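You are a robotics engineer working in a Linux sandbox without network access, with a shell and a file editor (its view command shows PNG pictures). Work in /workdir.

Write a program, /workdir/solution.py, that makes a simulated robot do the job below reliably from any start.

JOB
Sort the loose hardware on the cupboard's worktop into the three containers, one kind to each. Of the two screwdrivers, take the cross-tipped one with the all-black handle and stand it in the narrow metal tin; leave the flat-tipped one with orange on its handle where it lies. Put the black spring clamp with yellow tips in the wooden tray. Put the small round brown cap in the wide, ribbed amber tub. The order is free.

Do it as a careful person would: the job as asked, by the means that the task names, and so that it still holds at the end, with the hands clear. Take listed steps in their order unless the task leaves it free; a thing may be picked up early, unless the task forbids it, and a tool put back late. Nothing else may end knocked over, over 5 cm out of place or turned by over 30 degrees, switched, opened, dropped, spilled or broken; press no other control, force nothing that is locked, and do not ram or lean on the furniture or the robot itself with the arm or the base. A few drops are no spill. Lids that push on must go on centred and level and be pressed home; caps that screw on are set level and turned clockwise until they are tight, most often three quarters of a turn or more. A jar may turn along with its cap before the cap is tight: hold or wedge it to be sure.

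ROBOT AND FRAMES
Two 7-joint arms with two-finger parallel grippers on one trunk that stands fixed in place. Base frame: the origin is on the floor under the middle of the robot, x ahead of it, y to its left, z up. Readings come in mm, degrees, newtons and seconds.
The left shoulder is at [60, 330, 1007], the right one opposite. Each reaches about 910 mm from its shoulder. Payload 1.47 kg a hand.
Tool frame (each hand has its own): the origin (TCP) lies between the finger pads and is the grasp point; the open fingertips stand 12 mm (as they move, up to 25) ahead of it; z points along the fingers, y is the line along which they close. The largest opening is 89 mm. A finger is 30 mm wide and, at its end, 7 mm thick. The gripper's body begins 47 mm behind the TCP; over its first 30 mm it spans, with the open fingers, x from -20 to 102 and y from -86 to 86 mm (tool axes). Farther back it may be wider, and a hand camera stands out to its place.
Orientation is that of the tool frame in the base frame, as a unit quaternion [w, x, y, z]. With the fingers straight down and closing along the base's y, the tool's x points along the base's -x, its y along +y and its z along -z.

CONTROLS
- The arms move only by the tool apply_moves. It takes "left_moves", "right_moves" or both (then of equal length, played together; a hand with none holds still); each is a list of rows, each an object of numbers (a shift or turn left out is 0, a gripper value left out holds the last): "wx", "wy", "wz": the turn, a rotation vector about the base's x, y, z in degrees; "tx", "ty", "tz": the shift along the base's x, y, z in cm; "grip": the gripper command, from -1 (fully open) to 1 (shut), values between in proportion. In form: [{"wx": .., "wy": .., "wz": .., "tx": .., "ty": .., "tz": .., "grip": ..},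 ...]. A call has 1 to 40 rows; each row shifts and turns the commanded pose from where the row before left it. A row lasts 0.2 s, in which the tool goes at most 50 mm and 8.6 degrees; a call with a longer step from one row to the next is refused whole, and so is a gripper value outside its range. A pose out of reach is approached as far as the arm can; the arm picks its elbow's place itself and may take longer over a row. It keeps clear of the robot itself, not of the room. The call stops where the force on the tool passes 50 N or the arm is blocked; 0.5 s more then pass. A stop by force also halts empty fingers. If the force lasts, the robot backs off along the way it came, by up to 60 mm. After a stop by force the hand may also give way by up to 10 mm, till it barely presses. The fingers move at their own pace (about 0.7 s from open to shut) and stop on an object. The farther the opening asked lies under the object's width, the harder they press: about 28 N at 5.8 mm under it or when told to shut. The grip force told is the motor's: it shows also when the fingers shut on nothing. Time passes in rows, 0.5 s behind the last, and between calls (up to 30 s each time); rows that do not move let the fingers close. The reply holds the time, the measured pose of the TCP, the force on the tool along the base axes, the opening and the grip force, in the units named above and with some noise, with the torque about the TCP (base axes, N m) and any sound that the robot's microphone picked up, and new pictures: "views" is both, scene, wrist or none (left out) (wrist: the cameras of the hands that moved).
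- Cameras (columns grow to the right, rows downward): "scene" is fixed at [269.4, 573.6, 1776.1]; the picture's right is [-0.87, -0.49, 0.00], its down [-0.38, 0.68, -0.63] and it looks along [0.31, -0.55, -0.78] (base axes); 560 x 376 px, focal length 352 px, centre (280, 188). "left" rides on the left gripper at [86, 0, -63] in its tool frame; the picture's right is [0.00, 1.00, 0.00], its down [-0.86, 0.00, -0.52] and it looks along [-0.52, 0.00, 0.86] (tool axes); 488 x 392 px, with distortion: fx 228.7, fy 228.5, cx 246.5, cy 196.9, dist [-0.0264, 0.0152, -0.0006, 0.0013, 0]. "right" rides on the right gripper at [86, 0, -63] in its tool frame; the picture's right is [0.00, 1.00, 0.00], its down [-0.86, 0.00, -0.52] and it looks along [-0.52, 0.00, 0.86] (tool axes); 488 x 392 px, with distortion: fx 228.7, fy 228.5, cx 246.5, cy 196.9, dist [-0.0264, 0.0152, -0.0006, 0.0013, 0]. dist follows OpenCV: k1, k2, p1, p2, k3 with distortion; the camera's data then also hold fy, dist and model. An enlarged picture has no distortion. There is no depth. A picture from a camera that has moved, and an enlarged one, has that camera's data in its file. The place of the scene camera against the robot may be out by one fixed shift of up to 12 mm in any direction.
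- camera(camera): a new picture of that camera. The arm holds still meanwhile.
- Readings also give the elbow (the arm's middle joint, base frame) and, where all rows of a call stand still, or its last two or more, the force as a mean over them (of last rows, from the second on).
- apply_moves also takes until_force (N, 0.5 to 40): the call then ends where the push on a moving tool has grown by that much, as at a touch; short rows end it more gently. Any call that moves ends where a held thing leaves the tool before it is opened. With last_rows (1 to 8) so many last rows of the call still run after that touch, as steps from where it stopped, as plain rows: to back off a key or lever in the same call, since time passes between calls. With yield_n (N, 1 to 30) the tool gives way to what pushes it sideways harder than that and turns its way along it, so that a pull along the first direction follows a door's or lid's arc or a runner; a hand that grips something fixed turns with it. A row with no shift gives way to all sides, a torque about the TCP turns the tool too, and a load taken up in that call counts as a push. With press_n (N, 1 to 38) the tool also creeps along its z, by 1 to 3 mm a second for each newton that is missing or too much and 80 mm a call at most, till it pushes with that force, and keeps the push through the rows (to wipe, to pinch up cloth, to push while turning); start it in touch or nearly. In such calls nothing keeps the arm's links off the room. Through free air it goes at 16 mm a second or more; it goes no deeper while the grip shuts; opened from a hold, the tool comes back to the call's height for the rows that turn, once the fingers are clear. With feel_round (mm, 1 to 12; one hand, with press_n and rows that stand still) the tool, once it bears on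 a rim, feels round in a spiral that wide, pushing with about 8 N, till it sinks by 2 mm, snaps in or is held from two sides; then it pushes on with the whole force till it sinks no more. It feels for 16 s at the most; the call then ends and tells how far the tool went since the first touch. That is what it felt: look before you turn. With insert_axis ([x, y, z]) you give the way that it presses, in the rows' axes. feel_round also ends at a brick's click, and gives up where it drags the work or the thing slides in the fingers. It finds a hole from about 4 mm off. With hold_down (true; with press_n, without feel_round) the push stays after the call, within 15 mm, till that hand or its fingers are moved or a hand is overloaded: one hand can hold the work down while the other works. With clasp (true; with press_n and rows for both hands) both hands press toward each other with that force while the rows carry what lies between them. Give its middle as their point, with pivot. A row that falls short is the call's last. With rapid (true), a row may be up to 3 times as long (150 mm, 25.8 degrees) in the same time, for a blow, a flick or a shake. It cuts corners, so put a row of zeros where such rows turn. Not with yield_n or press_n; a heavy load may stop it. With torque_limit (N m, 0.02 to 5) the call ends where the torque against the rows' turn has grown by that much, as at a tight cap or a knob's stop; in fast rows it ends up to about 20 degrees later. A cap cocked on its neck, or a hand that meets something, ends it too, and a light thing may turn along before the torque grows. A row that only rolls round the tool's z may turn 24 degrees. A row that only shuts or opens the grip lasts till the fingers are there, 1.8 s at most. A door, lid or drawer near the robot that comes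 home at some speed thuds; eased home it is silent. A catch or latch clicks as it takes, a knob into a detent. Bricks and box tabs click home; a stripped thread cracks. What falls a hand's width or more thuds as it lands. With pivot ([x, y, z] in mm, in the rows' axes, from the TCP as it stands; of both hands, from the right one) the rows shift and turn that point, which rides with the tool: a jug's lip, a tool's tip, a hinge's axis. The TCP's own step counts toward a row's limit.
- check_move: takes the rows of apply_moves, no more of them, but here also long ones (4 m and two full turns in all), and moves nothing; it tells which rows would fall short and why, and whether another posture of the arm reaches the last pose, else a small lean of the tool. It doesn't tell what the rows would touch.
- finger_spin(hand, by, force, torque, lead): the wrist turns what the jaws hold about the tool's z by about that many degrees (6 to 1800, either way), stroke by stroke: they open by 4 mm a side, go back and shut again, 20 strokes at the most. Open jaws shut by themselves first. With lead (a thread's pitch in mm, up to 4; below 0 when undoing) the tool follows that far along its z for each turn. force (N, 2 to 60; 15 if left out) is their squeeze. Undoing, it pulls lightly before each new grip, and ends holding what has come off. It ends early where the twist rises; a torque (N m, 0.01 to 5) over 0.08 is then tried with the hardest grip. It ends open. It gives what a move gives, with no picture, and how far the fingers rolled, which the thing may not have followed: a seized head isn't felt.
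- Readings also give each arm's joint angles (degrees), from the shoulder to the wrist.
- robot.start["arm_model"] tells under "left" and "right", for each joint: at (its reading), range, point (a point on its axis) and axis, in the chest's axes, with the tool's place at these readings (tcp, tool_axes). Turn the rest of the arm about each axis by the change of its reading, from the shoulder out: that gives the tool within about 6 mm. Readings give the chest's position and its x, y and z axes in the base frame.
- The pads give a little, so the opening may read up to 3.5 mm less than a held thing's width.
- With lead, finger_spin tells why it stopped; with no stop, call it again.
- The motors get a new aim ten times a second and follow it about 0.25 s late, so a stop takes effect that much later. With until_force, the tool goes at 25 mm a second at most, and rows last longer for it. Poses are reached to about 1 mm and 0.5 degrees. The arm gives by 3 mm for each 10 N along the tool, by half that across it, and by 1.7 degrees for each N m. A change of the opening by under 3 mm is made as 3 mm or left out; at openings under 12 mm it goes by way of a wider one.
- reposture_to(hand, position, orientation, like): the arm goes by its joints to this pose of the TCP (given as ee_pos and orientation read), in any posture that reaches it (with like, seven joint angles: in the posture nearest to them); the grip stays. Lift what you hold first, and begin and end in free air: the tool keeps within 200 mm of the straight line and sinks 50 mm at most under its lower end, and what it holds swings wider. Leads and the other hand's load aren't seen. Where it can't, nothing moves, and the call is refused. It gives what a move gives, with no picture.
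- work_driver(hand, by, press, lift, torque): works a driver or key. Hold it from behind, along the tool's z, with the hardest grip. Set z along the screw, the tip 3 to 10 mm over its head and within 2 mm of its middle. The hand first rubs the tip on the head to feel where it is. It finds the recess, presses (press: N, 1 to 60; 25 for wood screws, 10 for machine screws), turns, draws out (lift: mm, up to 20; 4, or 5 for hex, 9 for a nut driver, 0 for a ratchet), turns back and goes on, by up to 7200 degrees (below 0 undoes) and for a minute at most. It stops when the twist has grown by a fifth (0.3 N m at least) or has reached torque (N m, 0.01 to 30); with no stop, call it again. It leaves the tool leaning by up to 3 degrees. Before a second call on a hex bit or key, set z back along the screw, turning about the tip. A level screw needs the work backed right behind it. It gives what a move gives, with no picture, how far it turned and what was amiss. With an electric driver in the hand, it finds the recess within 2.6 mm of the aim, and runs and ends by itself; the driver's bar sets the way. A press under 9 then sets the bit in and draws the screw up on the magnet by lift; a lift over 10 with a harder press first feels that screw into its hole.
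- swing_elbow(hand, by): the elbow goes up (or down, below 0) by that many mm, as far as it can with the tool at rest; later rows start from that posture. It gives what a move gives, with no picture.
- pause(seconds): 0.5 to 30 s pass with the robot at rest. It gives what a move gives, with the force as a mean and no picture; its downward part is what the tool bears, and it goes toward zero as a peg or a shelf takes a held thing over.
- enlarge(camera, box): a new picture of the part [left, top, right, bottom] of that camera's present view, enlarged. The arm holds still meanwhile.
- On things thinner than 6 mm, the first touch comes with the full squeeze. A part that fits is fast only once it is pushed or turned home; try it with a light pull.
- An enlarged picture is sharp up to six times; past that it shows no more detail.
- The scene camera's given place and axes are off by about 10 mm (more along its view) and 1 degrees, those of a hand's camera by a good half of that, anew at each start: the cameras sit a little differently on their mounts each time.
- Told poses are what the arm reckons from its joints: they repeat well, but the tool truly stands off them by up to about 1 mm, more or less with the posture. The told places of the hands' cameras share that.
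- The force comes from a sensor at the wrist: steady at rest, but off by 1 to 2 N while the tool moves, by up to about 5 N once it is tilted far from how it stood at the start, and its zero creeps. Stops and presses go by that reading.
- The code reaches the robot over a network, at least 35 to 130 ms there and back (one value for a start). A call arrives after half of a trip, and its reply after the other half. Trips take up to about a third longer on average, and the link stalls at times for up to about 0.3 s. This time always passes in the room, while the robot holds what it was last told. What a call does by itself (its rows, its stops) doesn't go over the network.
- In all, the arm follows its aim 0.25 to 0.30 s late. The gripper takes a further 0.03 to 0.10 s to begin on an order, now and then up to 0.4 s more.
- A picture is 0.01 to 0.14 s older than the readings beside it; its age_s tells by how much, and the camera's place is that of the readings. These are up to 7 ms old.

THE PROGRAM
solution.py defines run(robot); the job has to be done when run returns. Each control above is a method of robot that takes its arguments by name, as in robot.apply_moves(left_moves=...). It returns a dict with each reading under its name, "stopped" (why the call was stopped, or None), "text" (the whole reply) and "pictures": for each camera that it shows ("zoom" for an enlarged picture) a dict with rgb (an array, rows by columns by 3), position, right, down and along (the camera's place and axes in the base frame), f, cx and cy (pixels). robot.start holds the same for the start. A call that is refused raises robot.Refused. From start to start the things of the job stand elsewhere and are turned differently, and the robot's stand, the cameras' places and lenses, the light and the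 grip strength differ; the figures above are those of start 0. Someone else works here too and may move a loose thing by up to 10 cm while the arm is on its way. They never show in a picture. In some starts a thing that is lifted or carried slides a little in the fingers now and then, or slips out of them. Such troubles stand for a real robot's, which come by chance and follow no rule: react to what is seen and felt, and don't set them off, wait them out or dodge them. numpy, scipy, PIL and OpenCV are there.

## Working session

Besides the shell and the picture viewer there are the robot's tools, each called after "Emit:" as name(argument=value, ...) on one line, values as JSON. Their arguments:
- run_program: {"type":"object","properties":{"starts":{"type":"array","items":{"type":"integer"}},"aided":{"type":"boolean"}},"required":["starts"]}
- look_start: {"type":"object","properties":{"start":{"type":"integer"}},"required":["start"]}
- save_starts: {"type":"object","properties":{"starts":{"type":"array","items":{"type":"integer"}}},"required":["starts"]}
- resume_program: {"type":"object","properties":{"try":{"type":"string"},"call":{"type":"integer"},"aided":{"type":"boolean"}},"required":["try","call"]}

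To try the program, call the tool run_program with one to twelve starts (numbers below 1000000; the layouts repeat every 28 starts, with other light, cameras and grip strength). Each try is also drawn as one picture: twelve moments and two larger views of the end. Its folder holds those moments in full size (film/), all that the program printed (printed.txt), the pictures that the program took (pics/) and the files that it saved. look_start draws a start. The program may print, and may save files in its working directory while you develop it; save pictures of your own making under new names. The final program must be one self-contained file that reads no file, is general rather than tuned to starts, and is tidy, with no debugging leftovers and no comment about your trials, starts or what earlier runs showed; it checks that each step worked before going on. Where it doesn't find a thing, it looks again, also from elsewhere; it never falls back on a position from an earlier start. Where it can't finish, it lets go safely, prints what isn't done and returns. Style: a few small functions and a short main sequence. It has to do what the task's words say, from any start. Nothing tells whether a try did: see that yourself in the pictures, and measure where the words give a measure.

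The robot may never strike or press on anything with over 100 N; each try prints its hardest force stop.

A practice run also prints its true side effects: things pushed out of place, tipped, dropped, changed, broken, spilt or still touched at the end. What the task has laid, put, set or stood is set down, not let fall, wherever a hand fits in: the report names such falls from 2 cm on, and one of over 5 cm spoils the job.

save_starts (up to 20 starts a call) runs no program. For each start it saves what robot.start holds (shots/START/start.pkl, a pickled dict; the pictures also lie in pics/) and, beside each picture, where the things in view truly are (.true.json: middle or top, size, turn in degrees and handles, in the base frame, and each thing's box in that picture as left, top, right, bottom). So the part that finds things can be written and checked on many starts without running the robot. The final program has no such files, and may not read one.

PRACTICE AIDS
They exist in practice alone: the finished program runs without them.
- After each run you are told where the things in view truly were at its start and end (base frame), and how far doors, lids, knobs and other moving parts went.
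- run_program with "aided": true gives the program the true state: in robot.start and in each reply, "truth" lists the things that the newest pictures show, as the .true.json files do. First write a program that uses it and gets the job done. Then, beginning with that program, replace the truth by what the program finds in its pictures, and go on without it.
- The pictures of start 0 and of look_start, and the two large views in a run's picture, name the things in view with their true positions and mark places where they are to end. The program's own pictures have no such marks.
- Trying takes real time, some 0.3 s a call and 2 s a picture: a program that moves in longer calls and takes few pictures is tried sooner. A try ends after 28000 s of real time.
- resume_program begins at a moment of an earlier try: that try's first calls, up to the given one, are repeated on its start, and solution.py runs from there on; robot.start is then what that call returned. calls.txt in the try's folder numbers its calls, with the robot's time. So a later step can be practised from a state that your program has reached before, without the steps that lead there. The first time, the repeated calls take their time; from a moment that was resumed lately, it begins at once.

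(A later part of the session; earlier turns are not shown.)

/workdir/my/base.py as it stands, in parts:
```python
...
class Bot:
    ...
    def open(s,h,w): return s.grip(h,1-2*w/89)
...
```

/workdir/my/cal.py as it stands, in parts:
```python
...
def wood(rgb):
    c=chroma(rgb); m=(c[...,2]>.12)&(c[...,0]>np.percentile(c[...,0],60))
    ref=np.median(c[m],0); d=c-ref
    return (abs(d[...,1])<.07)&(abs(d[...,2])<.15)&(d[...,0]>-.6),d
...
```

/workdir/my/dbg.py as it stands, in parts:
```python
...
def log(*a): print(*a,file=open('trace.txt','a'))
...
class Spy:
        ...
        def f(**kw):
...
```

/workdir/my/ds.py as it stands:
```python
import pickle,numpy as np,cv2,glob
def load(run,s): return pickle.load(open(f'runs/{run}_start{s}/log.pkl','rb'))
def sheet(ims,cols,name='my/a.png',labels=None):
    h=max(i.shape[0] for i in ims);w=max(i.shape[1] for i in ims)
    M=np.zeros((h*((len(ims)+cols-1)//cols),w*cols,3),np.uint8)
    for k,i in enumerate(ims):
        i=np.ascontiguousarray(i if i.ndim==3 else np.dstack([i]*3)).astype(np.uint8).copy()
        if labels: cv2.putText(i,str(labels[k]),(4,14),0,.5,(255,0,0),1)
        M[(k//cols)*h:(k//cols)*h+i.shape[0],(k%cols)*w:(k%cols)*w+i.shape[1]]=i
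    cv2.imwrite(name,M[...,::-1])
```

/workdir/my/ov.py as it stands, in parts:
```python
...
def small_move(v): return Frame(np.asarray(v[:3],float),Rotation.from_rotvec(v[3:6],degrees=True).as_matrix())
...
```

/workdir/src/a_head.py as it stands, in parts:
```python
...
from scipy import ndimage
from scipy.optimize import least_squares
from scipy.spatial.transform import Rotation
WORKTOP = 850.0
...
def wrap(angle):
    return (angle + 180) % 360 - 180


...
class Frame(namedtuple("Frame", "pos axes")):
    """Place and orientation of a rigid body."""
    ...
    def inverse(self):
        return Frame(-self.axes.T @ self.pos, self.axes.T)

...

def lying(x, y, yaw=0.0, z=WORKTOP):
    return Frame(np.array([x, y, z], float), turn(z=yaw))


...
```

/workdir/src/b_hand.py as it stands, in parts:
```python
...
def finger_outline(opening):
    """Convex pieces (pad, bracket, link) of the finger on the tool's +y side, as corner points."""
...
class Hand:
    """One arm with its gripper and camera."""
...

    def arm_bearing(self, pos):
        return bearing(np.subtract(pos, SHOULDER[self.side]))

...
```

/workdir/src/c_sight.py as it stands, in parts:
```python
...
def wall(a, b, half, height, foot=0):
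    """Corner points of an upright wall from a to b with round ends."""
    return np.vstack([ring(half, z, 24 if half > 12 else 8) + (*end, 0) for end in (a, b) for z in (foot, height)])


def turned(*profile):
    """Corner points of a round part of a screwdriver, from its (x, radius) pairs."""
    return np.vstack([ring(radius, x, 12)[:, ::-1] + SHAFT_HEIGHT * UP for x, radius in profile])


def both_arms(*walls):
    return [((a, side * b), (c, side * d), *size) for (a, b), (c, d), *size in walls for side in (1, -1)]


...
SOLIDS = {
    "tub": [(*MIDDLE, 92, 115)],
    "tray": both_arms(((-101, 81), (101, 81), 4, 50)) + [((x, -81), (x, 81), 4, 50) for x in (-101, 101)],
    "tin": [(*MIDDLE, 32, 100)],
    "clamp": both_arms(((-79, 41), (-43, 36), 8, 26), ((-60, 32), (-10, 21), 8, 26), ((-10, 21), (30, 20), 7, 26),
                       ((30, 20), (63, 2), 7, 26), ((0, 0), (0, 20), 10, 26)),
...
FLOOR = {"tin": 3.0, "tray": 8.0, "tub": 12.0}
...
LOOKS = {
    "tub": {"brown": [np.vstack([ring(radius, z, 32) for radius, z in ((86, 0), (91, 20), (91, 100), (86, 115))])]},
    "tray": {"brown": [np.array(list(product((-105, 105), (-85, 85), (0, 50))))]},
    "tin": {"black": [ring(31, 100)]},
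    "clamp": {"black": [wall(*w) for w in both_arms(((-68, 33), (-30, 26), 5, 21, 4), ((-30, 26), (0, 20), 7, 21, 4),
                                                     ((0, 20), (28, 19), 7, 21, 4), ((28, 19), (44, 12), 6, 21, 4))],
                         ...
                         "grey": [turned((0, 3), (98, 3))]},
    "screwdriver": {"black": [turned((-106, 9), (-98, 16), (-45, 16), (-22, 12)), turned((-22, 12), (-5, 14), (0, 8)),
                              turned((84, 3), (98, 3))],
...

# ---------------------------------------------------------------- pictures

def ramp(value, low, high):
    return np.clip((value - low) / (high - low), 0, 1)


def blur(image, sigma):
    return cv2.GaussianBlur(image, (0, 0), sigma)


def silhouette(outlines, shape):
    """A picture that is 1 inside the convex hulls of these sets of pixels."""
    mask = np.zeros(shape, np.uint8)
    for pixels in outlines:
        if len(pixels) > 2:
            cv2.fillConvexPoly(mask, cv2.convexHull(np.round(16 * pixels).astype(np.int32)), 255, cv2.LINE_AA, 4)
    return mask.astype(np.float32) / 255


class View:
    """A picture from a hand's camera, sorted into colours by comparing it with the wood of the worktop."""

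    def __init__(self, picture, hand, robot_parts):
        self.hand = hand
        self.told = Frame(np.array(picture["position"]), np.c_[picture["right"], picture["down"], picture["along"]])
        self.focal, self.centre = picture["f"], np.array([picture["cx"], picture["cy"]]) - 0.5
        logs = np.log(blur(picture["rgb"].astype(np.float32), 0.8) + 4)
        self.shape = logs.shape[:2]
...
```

View /workdir/my/a.png

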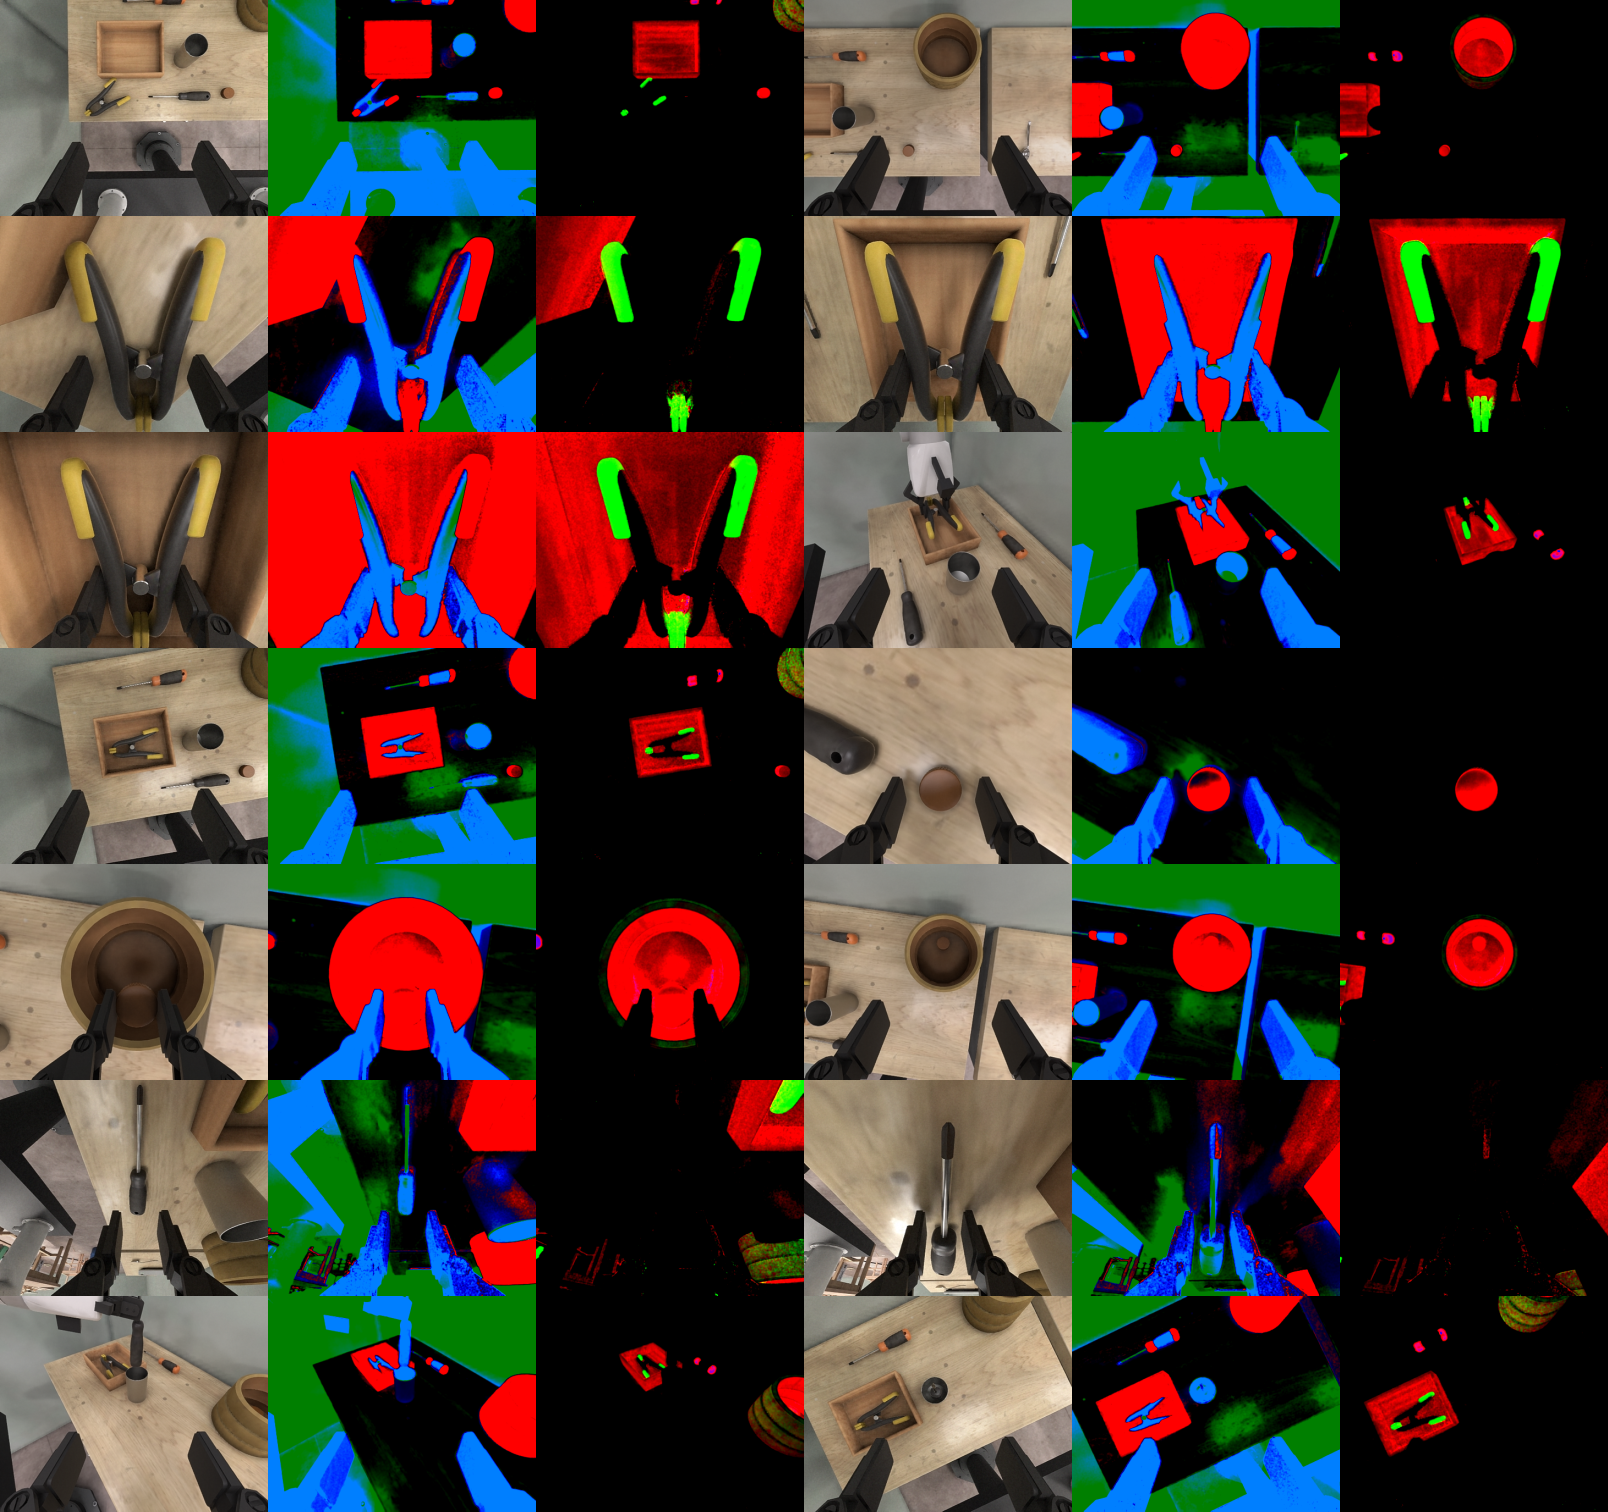

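```bash
cd /workdir && python - <<'E'
s=open('src/c_sight.py').read()
a=s.index('class View:')
s=s[:a]+'''def surround_contrast(image, seen, sigma):
    """How much each pixel stands out from those around it, as far as they are seen."""
    return seen * (image - blur(image * seen, sigma) / (blur(seen, sigma) + 1e-3))


MAP_STEP = 3.0
MAP_CORNER = np.array([330.0, -480.0])


def map_points(z, step=MAP_STEP):
    """A level grid over the space in front of the robot."""
    x, y = np.meshgrid(np.arange(0, 700, step), np.arange(0, 1040, step), indexing="ij")
    return np.dstack([x + MAP_CORNER[0], y + MAP_CORNER[1], np.full(x.shape, z)])


class View:
    """A picture from a hand's camera, sorted into colours by comparing it with the worktop's wood."""

    def __init__(self, picture, hand, robot_parts):
        self.hand, self.robot_parts = hand, robot_parts
        self.told = Frame(np.array(picture["position"]), np.c_[picture["right"], picture["down"], picture["along"]])
        self.focal, self.centre = picture["f"], np.array([picture["cx"], picture["cy"]]) - 0.5
        logs = np.log(blur(picture["rgb"].astype(np.float32), 0.8) + 4)
        light, tint = logs.mean(axis=2), logs[..., :2] - logs[..., 1:]
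        if hand.wood_tint is None:
            hand.wood_tint = np.nanmedian(self.sample(tint, map_points(WORKTOP)[65:165, 50:270], np.nan), axis=(0, 1))
        red, gold = np.moveaxis(tint - hand.wood_tint, 2, 0)
        woody = (abs(red) < 0.06) & (abs(gold) < 0.1) & (light > np.median(light))
        self.light = light - (np.median(light[woody]) if woody.mean() > 0.02 else np.percentile(light, 90))
        self.colours = {
            "wood": ((abs(red) < 0.07) & (abs(gold) < 0.13) & (self.light > -0.6)).astype(np.float32),
            "grey": ramp(-red - gold, 0.03, 0.15),
            "black": ramp(-self.light, 0.3, 0.75) * ramp(-red - gold, -0.15, 0.05),
            "brown": ramp(red + gold, 0.08, 0.24),
            "red-brown": ramp(red, 0.03, 0.2) * ramp(-red, -0.55, -0.4),
            "yellow": ramp(gold - red, 0.15, 0.4),
            "orange": ramp(red, 0.3, 0.5),
        }

    def camera(self, mount_error=None):
        return self.told @ small_move(self.hand.mount_error if mount_error is None else mount_error)

    def project(self, local):
        return self.centre + self.focal * local[..., :2] / np.maximum(local[..., 2:], 3)

    def pixels(self, points):
        return self.project(self.camera().inverse()(points))

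    def on_worktop(self, pixels, mount_error):
        pos, axes = self.camera(mount_error)
        rays = np.c_[(pixels - self.centre) / self.focal, np.ones(len(pixels))] @ axes.T
        return pos + rays * (WORKTOP - pos[2]) / rays[:, 2:]

    def sample(self, image, points, outside=0.0):
        return cv2.remap(image, self.pixels(points).astype(np.float32), None, cv2.INTER_LINEAR, borderValue=(outside,) * 4)

    def seen(self, others):
        """1 where neither the robot nor any of these other things is in the picture."""
        to_camera = self.camera().inverse()
        pieces = [to_camera(piece) for piece in self.robot_parts + solid_pieces(others)]
        hidden = silhouette([self.project(piece[piece[:, 2] > 3]) for piece in pieces], self.light.shape)
        return 1 - cv2.dilate(hidden, np.ones((5, 5)))


def grain_matches(a, b, reach, step=1.5, half=14):
    """Pixels of two views that show the same patch of wood grain."""
    points, grains, bare = map_points(WORKTOP, step), [], True
    for view in (a, b):
        light = view.sample(view.light, points)
        grains.append(blur(light, 1) - blur(light, 4))
        bare &= ndimage.minimum_filter(view.sample(view.colours["wood"], points) > 0.9, 41, mode="constant")
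    here, there = [], []
    for i, j in 12 * np.argwhere(bare[::12, ::12]):
        patch, area = (cv2.getRectSubPix(grain, (2 * r + 1,) * 2, (float(j), float(i))) for grain, r in zip(grains, (half, half + reach)))
        likeness = cv2.matchTemplate(area, patch, cv2.TM_CCOEFF_NORMED)
        p, q = np.unravel_index(likeness.argmax(), likeness.shape)
        if likeness[p, q] > 0.65 and 0 < min(p, q) and max(p, q) < 2 * reach:
            peak = [k + (w - u) / (4 * v - 2 * u - 2 * w) for k, (u, v, w) in ((p, likeness[p - 1:p + 2, q]), (q, likeness[p, q - 1:q + 2]))]
            here.append(points[i, j])
            there.append(points[i, j] + step * np.array([peak[0] - reach, peak[1] - reach, 0]))
    return a.pixels(np.reshape(here, (-1, 3))), b.pixels(np.reshape(there, (-1, 3)))


def calibrate(hand, views):
    """Find how the camera really sits on the hand: then the wood grain of all its views lines up."""
    def misfit(error):
        gaps = [(a.on_worktop(u, error) - b.on_worktop(v, error))[:, :2].ravel() for a, b, u, v in matches]
        return np.concatenate(gaps + [error / [5, 5, 5, 0.5, 0.5, 0.5]])

    for reach in (14, 4):
        matches = [(a, b, *grain_matches(a, b, reach)) for a, b in combinations(views, 2)]
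        for loss in ("soft_l1", "cauchy"):
            hand.mount_error = least_squares(misfit, hand.mount_error, loss=loss, f_scale=0.6).x


# ---------------------------------------------------------------- finding the things

Sighting = namedtuple("Sighting", "frame score share")  # score: 1 for a perfect likeness; share: how much of it is seen
LEVEL, IN_FINGERS, ANY_WAY = [0, 1, 5], [0, 2, 4], [0, 1, 2, 3, 4, 5]  # the shifts and turns that a thing is free to make


class Patch:
    """The part of a view round a thing, at a scale that shows outlines as sharp as `detail` mm."""
    SIGMA = 2.5

    def __init__(self, view, seen, name, frame, detail):
        self.view, self.looks, self.to_camera = view, LOOKS[name], view.camera().inverse()
        local = self.to_camera(frame(np.vstack(sum(self.looks.values(), []))))
        self.depth, self.share = np.median(local[:, 2]), 0.0
        self.zoom = self.SIGMA * self.depth / (detail * view.focal)
        low, high = (np.clip(f(view.project(local), axis=0), -300, 800) * self.zoom for f in (np.min, np.max))
        if local[:, 2].min() < 20 or view.sample(seen, frame(np.vstack(sum(self.looks.values(), [])))[None]).max() < 0.1:
            return
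        self.corner, size = low - 12, np.ceil(high - low + 24).astype(int)
        self.seen = self.cut(seen, size)
        self.contrast = {colour: surround_contrast(self.cut(view.colours[colour], size), self.seen, self.SIGMA) for colour in self.looks}
        drawn = self.draw(frame).values()
        self.worth, whole = (sum(np.vdot(mask, surround_contrast(mask, part, self.SIGMA)) for mask in drawn)
                             for part in (self.seen, np.ones_like(self.seen)))
        self.share = self.worth / whole

    def cut(self, image, size):
        image = blur(image, 0.4 / self.zoom) if self.zoom < 0.8 else image
        return cv2.warpAffine(image, np.c_[self.zoom * np.eye(2), -self.corner], tuple(size))

    def draw(self, frame):
        to_camera = self.to_camera @ frame
        return {colour: silhouette([self.view.project(to_camera(piece)) * self.zoom - self.corner for piece in pieces], self.seen.shape)
                for colour, pieces in self.looks.items()}

    def likeness(self, frame):
        return sum(np.vdot(mask, self.contrast[colour]) for colour, mask in self.draw(frame).items())


def fit(name, frame, views, others, freedom=LEVEL, details=(9, 3.5)):
    """Shift and turn the thing from this frame until its outlines lie on those in the views."""
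    freedom = freedom[:2] if len(SOLIDS[name]) == 1 else freedom
    seen = [view.seen(others) for view in views]

    def patches(detail):
        usable = [p for p in (Patch(view, part, name, frame, detail) for view, part in zip(views, seen)) if p.share > 0.2]
        return sorted(usable, key=lambda p: p.depth / p.share)[:4]

    def moved(steps):
        return frame @ small_move(steps @ np.eye(6)[freedom])

    for detail in details:
        best = patches(detail)
        if best:
            simplex = np.eye(len(freedom) + 1, len(freedom), -1) * 0.7 * detail
            frame = moved(minimize(lambda steps: -sum(p.likeness(moved(steps)) for p in best), simplex[0], method="Nelder-Mead",
                                   options={"initial_simplex": simplex, "xatol": detail / 15, "fatol": np.inf}).x)
    best = patches(6)
    score = sum(p.likeness(frame) for p in best) / sum(p.worth for p in best) if best else 0.0
    return Sighting(frame, score, max((p.share for p in best), default=0.0))


def likely_places(name, views, others, height=0.0, count=3):
    """The frames at which the thing, lying this high over the worktop, looks most like a map made from the views."""
    looks, seen = LOOKS[name], [view.seen(others) for view in views]
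    top = np.vstack(sum(looks.values(), []))[:, 2].max()
    points = map_points(WORKTOP + height + (top if name in FLOOR else top / 2))
    weights = [view.sample(part, points) for view, part in zip(views, seen)]
    covered = np.minimum(sum(weights), 1)
    maps = {colour: sum(w * view.sample(view.colours[colour], points) for view, w in zip(views, weights)) / (sum(weights) + 1e-3)
            for colour in [*looks, "wood"]}
    contrast = {colour: surround_contrast(maps[colour], covered, 3) for colour in looks}
    yaws, scores = [0] if len(SOLIDS[name]) == 1 else range(0, 360, 8), []
    for yaw in yaws:
        masks = {colour: silhouette([lying(0, 0, yaw)(piece)[:, 1::-1] / MAP_STEP + 48 for piece in pieces], (97, 97))
                 for colour, pieces in looks.items()}
        scores.append(sum(cv2.filter2D(contrast[colour], -1, mask, borderType=cv2.BORDER_CONSTANT) for colour, mask in masks.items()))
    best = np.max(scores, axis=0) * (blur(maps["wood"], 25) > 0.1)
    peaks = np.argwhere((best == ndimage.maximum_filter(best, 15)) & (best > 0.6 * best.max()))
    return [lying(*points[i, j, :2], yaws[np.argmax([score[i, j] for score in scores])], WORKTOP + height)
            for i, j in sorted(peaks, key=lambda peak: -best[tuple(peak)])[:count]]
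'''
s=s.replace('''

# ---------------------------------------------------------------- pictures
''','''

def solid_pieces(things):
    return [frame(wall(*solid)) for name, frame in things.items() for solid in SOLIDS[name]]


# ---------------------------------------------------------------- pictures
''')
open('src/c_sight.py','w').write(s)
s=open('src/a_head.py').read()
s=s.replace("import least_squares","import least_squares, minimize")
s=s.replace('''def lying(''','''def small_move(steps):
    """The frame given by three shifts and three turns."""
    return Frame(steps[:3], Rotation.from_rotvec(steps[3:], degrees=True).as_matrix())


def lying(''')
open('src/a_head.py','w').write(s)
s=open('src/b_hand.py').read()
s=s.replace('''    def arm_bearing(''','''    def parts(self):
        """Convex pieces of the fingers, the gripper's body and the arm, as they stand now."""
        fingers = [piece * (1, side, 1) for piece in finger_outline(self.opening) for side in (1, -1)]
        body = np.array(list(product((-40, 40), (-55, 55), (-62, -250))))
        return [self.frame(piece) for piece in fingers + [body]]

    def arm_bearing(''')
open('src/b_hand.py','w').write(s)
E
cat > my/lib.py <<'E'
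import sys,time;sys.path.insert(0,'my')
from ds import *
np.set_printoptions(precision=1,suppress=True,linewidth=170)
exec(''.join(open(f'src/{n}.py').read() for n in('a_head','b_hand','c_sight')))
NAMES={'cross screwdriver':'screwdriver','spring clamp':'clamp','lid':'cap','swab tin':'tin','wooden tray':'tray','wax tub':'tub','amber glue tub':'tub','flat screwdriver':'flat screwdriver'}
def tframes(truth):
    out={}
    for t in sorted(truth.values(),key=lambda t:'centre' in t):
        n=NAMES.get(t['name'])
        if n:
            c=t.get('centre',t.get('top')); f=lying(c[0],c[1],t['yaw'] if 'centre' in t else 90)
            out[n]=Frame(f((8,-22,0)),f.axes) if n=='clamp' else f
    return out
def mkhands(): return {h:Hand(None,h,{}) for h in('left','right')}
def mkview(e,H):
    for h in H.values(): h.readings=e['st']
    return View(e['pic'],H[e['cam']],[p for h in H.values() if h.side+'_ee_pos' in e['st'] for p in h.parts()])
def err(f,t,n):
    d=t.inverse()(f.pos); y=wrap(f.yaw-t.yaw)
    if n=='tray': y=(y+90)%180-90
    return np.array([*d[:2],0 if n in('cap','tin','tub') else y])
def overlay(v,rgb,name,frame,col=(0,255,0),z=1):
    im=cv2.resize(rgb,None,fx=z,fy=z,interpolation=cv2.INTER_CUBIC) if z!=1 else rgb.copy()
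    for c,ps in LOOKS[name].items():
        m=silhouette([(v.pixels(frame(p))+.5)*z-.5 for p in ps],im.shape[:2])>.75
        im[m&~ndimage.binary_erosion(m)]=col
    return im
E
cat > my/t5.py <<'E'
exec(open('my/lib.py').read())
for s in map(int,sys.argv[1:]):
    L=load('005',s); T=tframes(L[-1]['truth']); H=mkhands(); t=time.time()
    E=[e for e in L if e['tag'] in('near','far','cal')]; E.sort(key=lambda e:e['tag']!='far')
    V=[mkview(e,H) for e in E]
    for h in H.values(): calibrate(h,[v for v in V if v.hand is h])
    t1=time.time(); things={}; o=[]
    for n in SOLIDS:
        S=sorted((fit(n,f,V,things) for f in likely_places(n,V,things)),key=lambda x:-x.score)
        things[n]=S[0].frame; o.append(f"{n[:4]} {'/'.join('%.2f'%x.score for x in S)} {err(S[0].frame,T[n],n) if n in T else ''}".replace('[ ','[').replace('  ',' '))
    print(s,'|'.join(o),round(t1-t),round(time.time()-t1))
E
python my/t5.py 0 1 2 3 4 5 & python my/t5.py 6 7 8 9 10 11; wait
```

```text
0 tub 0.74 [-0.5 0.4 0. ]|tray 0.52 [-0.8 0.2 1. ]|tin 0.60 [-0.9 0.1 0. ]|clam 0.51 [-4.8 0.6 -0.8]|flat 0.39/0.37/0.25 [-0.9 2.9 1.6]|scre 0.53/0.44/0.36 [-2.7 -1.2 0.6]|cap 0.48 [-0.7 0.9 0. ] 3 3
1 tub 0.78 [-0.6 -0.6 0. ]|tray 0.55 [4.2 2.5 0.2]|tin 0.72 [3. 1.3 0. ]|clam 0.45 [-4.4 -2.7 -0.3]|flat 0.38/0.29/0.26 [-36.6 362.8 -158.9]|scre 0.42/0.42/0.41 [434.9 -18.3 63.7]|cap 0.61/0.37/0.32 [-0.4 0.4 0. ] 2 3
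2 tub 0.72 [0.9 -1.2 0. ]|tray 0.58 [-2.3 0.1 -0.1]|tin 0.63 [-3.2 -0.3 0. ]|clam 0.43 [-2.3 0.1 1.1]|flat 0.44/0.34/0.26 [-9.2 0.9 1.4]|scre 0.50/0.40/0.40 [2. -0. -0.1]|cap 0.38 [1.6 -0.2 0. ] 2 3
3 tub 0.79 [-0.7 -0.1 0. ]|tray 0.59 [1. -2.9 0.2]|tin 0.69 [1. -1.4 0. ]|clam 0.47 [-0.2 -0.8 0.8]|flat 0.41/0.26/0.26 [-7.9 0.7 1.4]|scre 0.46/0.39/0.37 [3.9 -3. -0.2]|cap 0.47 [-1.7 0.1 0. ] 2 3
4 tub 0.77 [-0.7 0.6 0. ]|tray 0.54 [0. 2.3 0.2]|tin 0.63 [-0.9 -0.9 0. ]|clam 0.48 [1.7 0.1 0.5]|flat 0.46/0.35/0.27 [-4.6 2.2 1.6]|scre 0.55/0.37/0.36 [4.7 -2.3 -0.3]|cap 0.51 [-0. -0.2 0. ] 2 3
5 tub 0.77 [-0.2 0.2 0. ]|tray 0.56 [-0.3 0.6 0.6]|tin 0.61 [-0.3 0.5 0. ]|clam 0.50 [-1.4 -0.4 0.6]|flat 0.42/0.38/0.23 [-7.2 3.1 1.9]|scre 0.58/0.40/0.35 [3.6 -0.2 -1.2]|cap 0.52 [-0.9 1.2 0. ] 2 3
6 tub 0.73 [-0.2 0.3 0. ]|tray 0.50 [0.3 2.1 0. ]|tin 0.64 [-1.  0.2 0. ]|clam 0.53 [-4.3 1.4 0.1]|flat 0.43/0.31/0.23 [-8.5 1.9 1.4]|scre 0.53/0.35/0.31 [5.6 -3.1 -0.4]|cap 0.32 [-2.9 2.2 0. ] 3 3
7 tub 0.81 [0.3 -0.5 0. ]|tray 0.56 [-0.5 -0.4 0.2]|tin 0.62 [0.3 0.1 0. ]|clam 0.52 [0. -0.1 -0.4]|flat 0.44/0.27/0.26 [-5.  0.8 0.8]|scre 0.43/0.42/0.31 [-230. -351.4  82.8]|cap 0.56 [-0.9 1.3 0. ] 2 3
8 tub 0.77 [1.2 -0.2 0. ]|tray 0.61 [2.2 1. 0.5]|tin 0.68 [2. 1.3 0. ]|clam 0.39 [-4.2 -2.7 0.2]|flat 0.43/0.27/0.25 [-5.4 2.8 1.1]|scre 0.42/0.38/0.36 [4.2 -1.2 -1.3]|cap 0.49 [-1.7 1.7 0. ] 2 3
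9 tub 0.79 [-0.7 0.9 0. ]|tray 0.67 [2. -1.2 -0.3]|tin 0.71 [1.5 -1.4 0. ]|clam 0.51 [-1.3 -2.  0.2]|flat 0.38/0.24/0.23 [-5.9 -0.3 1.5]|scre 0.45/0.40/0.38 [4.1 -2.4 -0.4]|cap 0.57 [-0.6 -0.5 0. ] 3 3
10 tub 0.72 [-0.4 -0.6 0. ]|tray 0.59 [-0.2 3.  0.8]|tin 0.60 [-0.7 1.3 0. ]|clam 0.51 [-3.2 -0.9 0. ]|flat 0.37/0.26/0.23 [0.1 3.7 2.2]|scre 0.47/0.42/0.38 [-1.5 -0.6 0.5]|cap 0.57 [-0.4 0.3 0. ] 2 3
11 tub 0.80 [-0.6 1.2 0. ]|tray 0.59 [-0.1 -1.  0.7]|tin 0.71 [-0.1 0.6 0. ]|clam 0.39 [-0.8 -1.5 0.3]|flat 0.42/0.28/0.24 [-7.9 1.4 1. ]|scre 0.45/0.37/0.33 [4.5 -1.9 -0.6]|cap 0.49 [-1. 0. 0.] 3 3
```

```bash
cd /workdir && cat > my/t6.py <<'E'
exec(open('my/lib.py').read())
cal=pickle.load(open('my/cal.pkl','rb'))
ims=[]
for s,tag,n in[(3,'clampz','clamp'),(7,'clampz','clamp'),(3,'driverz','screwdriver'),(7,'driverz','screwdriver'),(3,'tin','flat screwdriver'),(7,'tray','flat screwdriver')]:
    L=load('005',s); T=tframes(L[-1]['truth']); H=mkhands()
    for h in H: H[h].mount_error=cal[s,h][:6]; mkview([e for e in L if e['cam']==h and e['tag']=='far'][0],H)
    e=[e for e in L if e['tag']==tag][0]; v=mkview(e,H)
    f=fit(n,T[n],[v],{}); print(n,f.score,err(f.frame,T[n],n))
    F=T[n] if n!='clamp' else f.frame
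    x,y=np.meshgrid(np.arange(-120,120,1/3),np.arange(-55,55,1/3)); P=F(np.dstack([x,y,np.full(x.shape,15.5 if n!='clamp' else 18)]))
    im=v.sample(e['pic']['rgb'],P); im=np.clip(im*1.3,0,255).astype('u1')
    for c,ps in LOOKS[n].items():
        m=silhouette([(p[:,:2]+(120,55))*3 for p in ps],im.shape[:2])>.75
        im[m&~ndimage.binary_erosion(m)]=(0,255,0)
    for gx in range(-120,120,10): im[:(12 if gx%50==0 else 5),(gx+120)*3]=(255,0,0)
    ims.append(im)
sheet(ims,2)
E
python my/t6.py
```

```text
clamp 0.5858374 [-0.1 -0.7  0. ]
clamp 0.6080016 [-0.5 -0.2 -0.3]
screwdriver 0.5647573 [ 1.6 -0.2  0.2]
screwdriver 0.60737616 [0.5 0.6 0.6]
flat screwdriver 0.47038084 [-6.4  3.6  1.7]
flat screwdriver 0.47656056 [-4.4  1.2  0.6]
```

View /workdir/my/a.png

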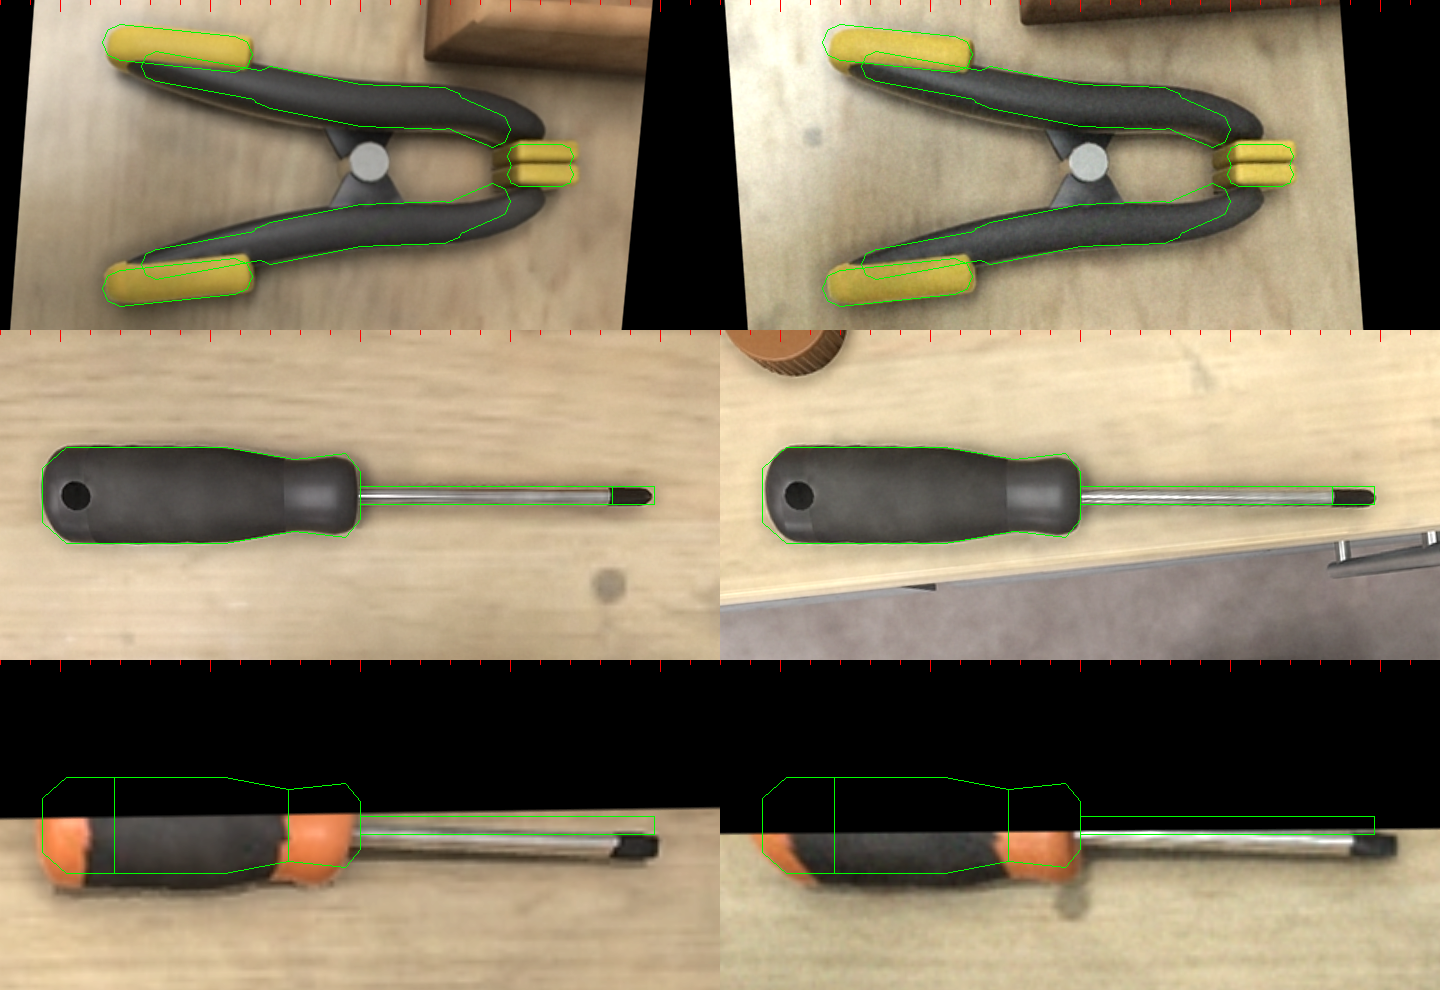

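```bash
cd /workdir && python - <<'E'
s=open('src/c_sight.py').read()
a=s.index('    "clamp": {"black"'); b=s.index('    "screwdriver": {"black"')
s=s[:a]+'''    "clamp": {"black": [wall(*w) for w in both_arms(((-72, 33), (-35, 26), 4, 20, 5), ((-40, 26), (-3, 20), 7, 20, 5),
                                                     ((-3, 20), (28, 19), 7, 20, 5), ((28, 19), (54, 12), 6, 20, 5), ((0, 11), (0, 14), 7, 18, 7))],
              "yellow": [wall(*w) for w in both_arms(((-80, 41), (-42, 37), 6, 22, 3), ((51, 3), (67, 3), 4, 22, 3))]},
    "flat screwdriver": {"orange": [turned((-108, 9), (-101, 16), (-91, 17)), turned((-27, 14), (-7, 15), (-2, 8))],
                         "black": [turned((-91, 17), (-45, 17), (-27, 14))],
                         "grey": [turned((0, 4), (98, 4))]},
'''+s[b:]
s=s.replace('''255, cv2.LINE_AA, 4)
    return mask.astype(np.float32) / 255''','''1, cv2.LINE_8, 4)
    return mask.astype(np.float32)''')
s=s.replace("SIGMA = 2.5","SIGMA = 5").replace("low - 12, np.ceil(high - low + 24)","low - 5 * self.SIGMA, np.ceil(high - low + 10 * self.SIGMA)")
open('src/c_sight.py','w').write(s)
s=open('my/lib.py').read().replace("f((8,-22,0))","f((8,-22.5,0))");open('my/lib.py','w').write(s)
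s=open('my/t5.py').read().replace("""things[n]=S[0].frame;""","""things[n]=S[0].frame; fp=str([x.frame.pos[:2].round().tolist() for x in S[1:]]) if n=='screwdriver' else '';""").replace("""else ''}".replace""","""else ''}{fp}".replace""");open('my/t5.py','w').write(s)
E
python my/t6.py; python my/t5.py 0 1 2 3 4 5 & python my/t5.py 6 7 8 9 10 11; wait
```

```text
clamp 0.5619759 [ 0.2 -0.7 -0.1]
clamp 0.5875976 [-0.   0.2 -0.3]
screwdriver 0.6587953 [1.6 0.2 0.4]
screwdriver 0.663884 [1.1 0.5 0.5]
flat screwdriver 0.36537713 [-3.4  4.4  2.3]
flat screwdriver 0.4956419 [3.6 0.9 0.8]
0 tub 0.66 [-0.5 0.4 0. ]|tray 0.53 [-0.9 0.2 0.4]|tin 0.62 [-1.1 0.  0. ]|clam 0.49 [-4.5 1.6 -0.6]|flat 0.33/0.33/0.22 [-83. 359.9  1. ]|scre 0.36/0.36/0.31 [-330.4 -176.2  85.2][[887.0, 18.0], [621.0, -396.0]]|cap 0.50/0.31/0.30 [-0.5 0.2 0. ] 2 3
1 tub 0.69 [0.1 -0.3 0. ]|tray 0.55 [3.2 2.3 0.2]|tin 0.74 [3. 1.4 0. ]|clam 0.42 [-3.6 -2.2 -0.3]|flat 0.25/0.24/0.23 [4.6 2.3 3.1]|scre 0.60/0.34/0.33 [3.2 -0.5 -0.8][[590.0, -347.0], [818.0, -358.0]]|cap 0.62 [-0.1 0.4 0. ] 2 3
2 tub 0.68 [0.5 -1.  0. ]|tray 0.60 [-1.8 -0.1 0.1]|tin 0.64 [-3.4 -0.5 0. ]|clam 0.41 [0.3 0.3 0.4]|flat 0.37/0.31/0.22 [-0.8 1.3 1. ]|scre 0.46/0.35/0.31 [1.8 -0.3 -0.1][[645.0, -396.0], [770.0, -396.0]]|cap 0.39 [-0.2 1.2 0. ] 2 3
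3 tub 0.67 [-0.3 -0.8 0. ]|tray 0.60 [0.3 -1.3 -0.2]|tin 0.69 [0.2 -1.6 0. ]|clam 0.45 [0.8 -0.2 0.5]|flat 0.34/0.22/0.21 [2.1 1.7 1.5]|scre 0.43/0.34/0.32 [4.1 -2.9 -0.4][[507.0, -50.0], [616.0, -346.0]]|cap 0.48 [-0.9 -0.5 0. ] 3 3
4 tub 0.68 [-0.7 1.  0. ]|tray 0.53 [0.5 1.7 0.4]|tin 0.62 [-0.9 -0.6 0. ]|clam 0.46 [2. 0.7 0.4]|flat 0.39/0.32/0.23 [3.6 2.8 1.7]|scre 0.50/0.33/0.32 [4.4 -2.2 -0.7][[455.0, -209.0], [613.0, -396.0]]|cap 0.54 [-1.3 0.2 0. ] 2 3
5 tub 0.65 [-1.5 0.8 0. ]|tray 0.57 [-0.4 1.  0.2]|tin 0.62 [-0.4 0.2 0. ]|clam 0.47 [-0.2 -0.1 0.4]|flat 0.35/0.34/0.21 [-48.4 362.1 -171.4]|scre 0.39/0.35/0.34 [ 1.5 362.2 172. ][[640.0, -346.0], [660.0, -351.0]]|cap 0.53 [-0.4 0.6 0. ] 2 3
6 tub 0.68 [-0.1 0.5 0. ]|tray 0.50 [-1.9 0.9 0.4]|tin 0.66 [-1.6 0.1 0. ]|clam 0.52 [-3.8 2.1 -0. ]|flat 0.35/0.29/0.16 [-0.5 1.8 1.1]|scre 0.46/0.30/0.28 [5.1 -3.1 -0.8][[582.0, -394.0], [457.0, -282.0]]|cap 0.33 [-1.5 0.6 0. ] 3 3
7 tub 0.72 [0.1 -0.8 0. ]|tray 0.56 [0. -0.9 -0.3]|tin 0.62 [0.4 0.4 0. ]|clam 0.50 [3.2 0.5 -0.4]|flat 0.36/0.23/0.21 [3.5 0.8 0.5]|scre 0.40/0.37/0.30 [1.9 -2.2 -1.7][[770.0, -399.0], [402.0, -307.0]]|cap 0.58 [-0.3 0.9 0. ] 2 3
8 tub 0.69 [0.8 0. 0. ]|tray 0.62 [1.9 1.9 -0.3]|tin 0.69 [1.3 1.6 0. ]|clam 0.36 [-3. -2.2 0.4]|flat 0.36/0.20/0.19 [3.5 2.9 0.8]|scre 0.43/0.33/0.31 [3.8 -0.7 -1.4][[817.0, -395.0], [622.0, -395.0]]|cap 0.51 [-1.2 1.6 0. ] 2 3
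9 tub 0.70 [-0.8 1.3 0. ]|tray 0.66 [1.4 -1.5 -0.1]|tin 0.71 [1. -1.5 0. ]|clam 0.48 [-0.2 -1.5 0.3]|flat 0.29/0.21/0.20 [2.8 0.4 1.6]|scre 0.42/0.33/0.32 [3.3 -2. -0.4][[667.0, -345.0], [604.0, -345.0]]|cap 0.59 [-0.3 -0.5 0. ] 3 3
10 tub 0.63 [0.3 -0.8 0. ]|tray 0.60 [-0.  3.1 0.2]|tin 0.60 [-0.4 1.  0. ]|clam 0.46 [-2.6 -0.6 -0. ]|flat 0.32/0.23/0.22 [2.9 4.2 1.8]|scre 0.45/0.35/0.31 [0.3 -0.7 0. ][[737.0, -445.0], [867.0, -443.0]]|cap 0.60 [-0.3 0.4 0. ] 2 3
11 tub 0.67 [-0.7 2.3 0. ]|tray 0.60 [0.1 0.1 0. ]|tin 0.73 [-0.5 0.5 0. ]|clam 0.36 [-1.4 -0.6 0.3]|flat 0.35/0.26/0.18 [1.7 1.5 0.6]|scre 0.42/0.31/0.31 [3.5 -1.9 -1.2][[446.0, -53.0], [617.0, -443.0]]|cap 0.50 [-0.9 0.7 0. ] 2 3
```

```bash
cd /workdir && cat > my/t7.py <<'E'
exec(open('my/lib.py').read())
cal=pickle.load(open('my/cal.pkl','rb'))
ims=[]
for s,n in[(7,'screwdriver'),(5,'flat screwdriver'),(8,'clamp'),(6,'cap')]:
    L=load('005',s); T=tframes(L[-1]['truth']); H=mkhands()
    E=[e for e in L if e['tag'] in('near','far','cal')]; E.sort(key=lambda e:e['tag']!='far')
    V=[mkview(e,H) for e in E]
    for h in H: H[h].mount_error=cal[s,h][:6]
    P=[(Patch(v,v.seen({}),n,T[n],6),e) for v,e in zip(V,E)]; P=sorted([p for p in P if p[0].share>.2],key=lambda p:p[0].depth/p[0].share)[:4]
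    for p,e in P:
        size=p.seen.shape[::-1]; im=p.cut(e['pic']['rgb'],size)*(.5+.5*p.seen[...,None]); c=np.zeros(im.shape)
        for k,(col,m) in enumerate(p.draw(T[n]).items()):
            c[...,k]=p.cut(p.view.colours[col],size)*255; m=m>.5; im[m&~ndimage.binary_erosion(m)]=(0,255,0)
        o=np.hstack([im,c]) if size[0]<size[1]*1.2 else np.vstack([im,c]); k=min(380/o.shape[1],300/o.shape[0]); o=cv2.resize(o,None,fx=k,fy=k).astype('u1')
        cv2.putText(o,'%.2f sh%.1f d%d'%(p.likeness(T[n])/p.worth,p.share,p.depth),(3,14),0,.5,(255,255,0),1); ims.append(o)
    ims+=[np.zeros((9,9,3))]*(4-len(P))
sheet(ims,4)
E
python my/t7.py
```

```text
(no output)
```

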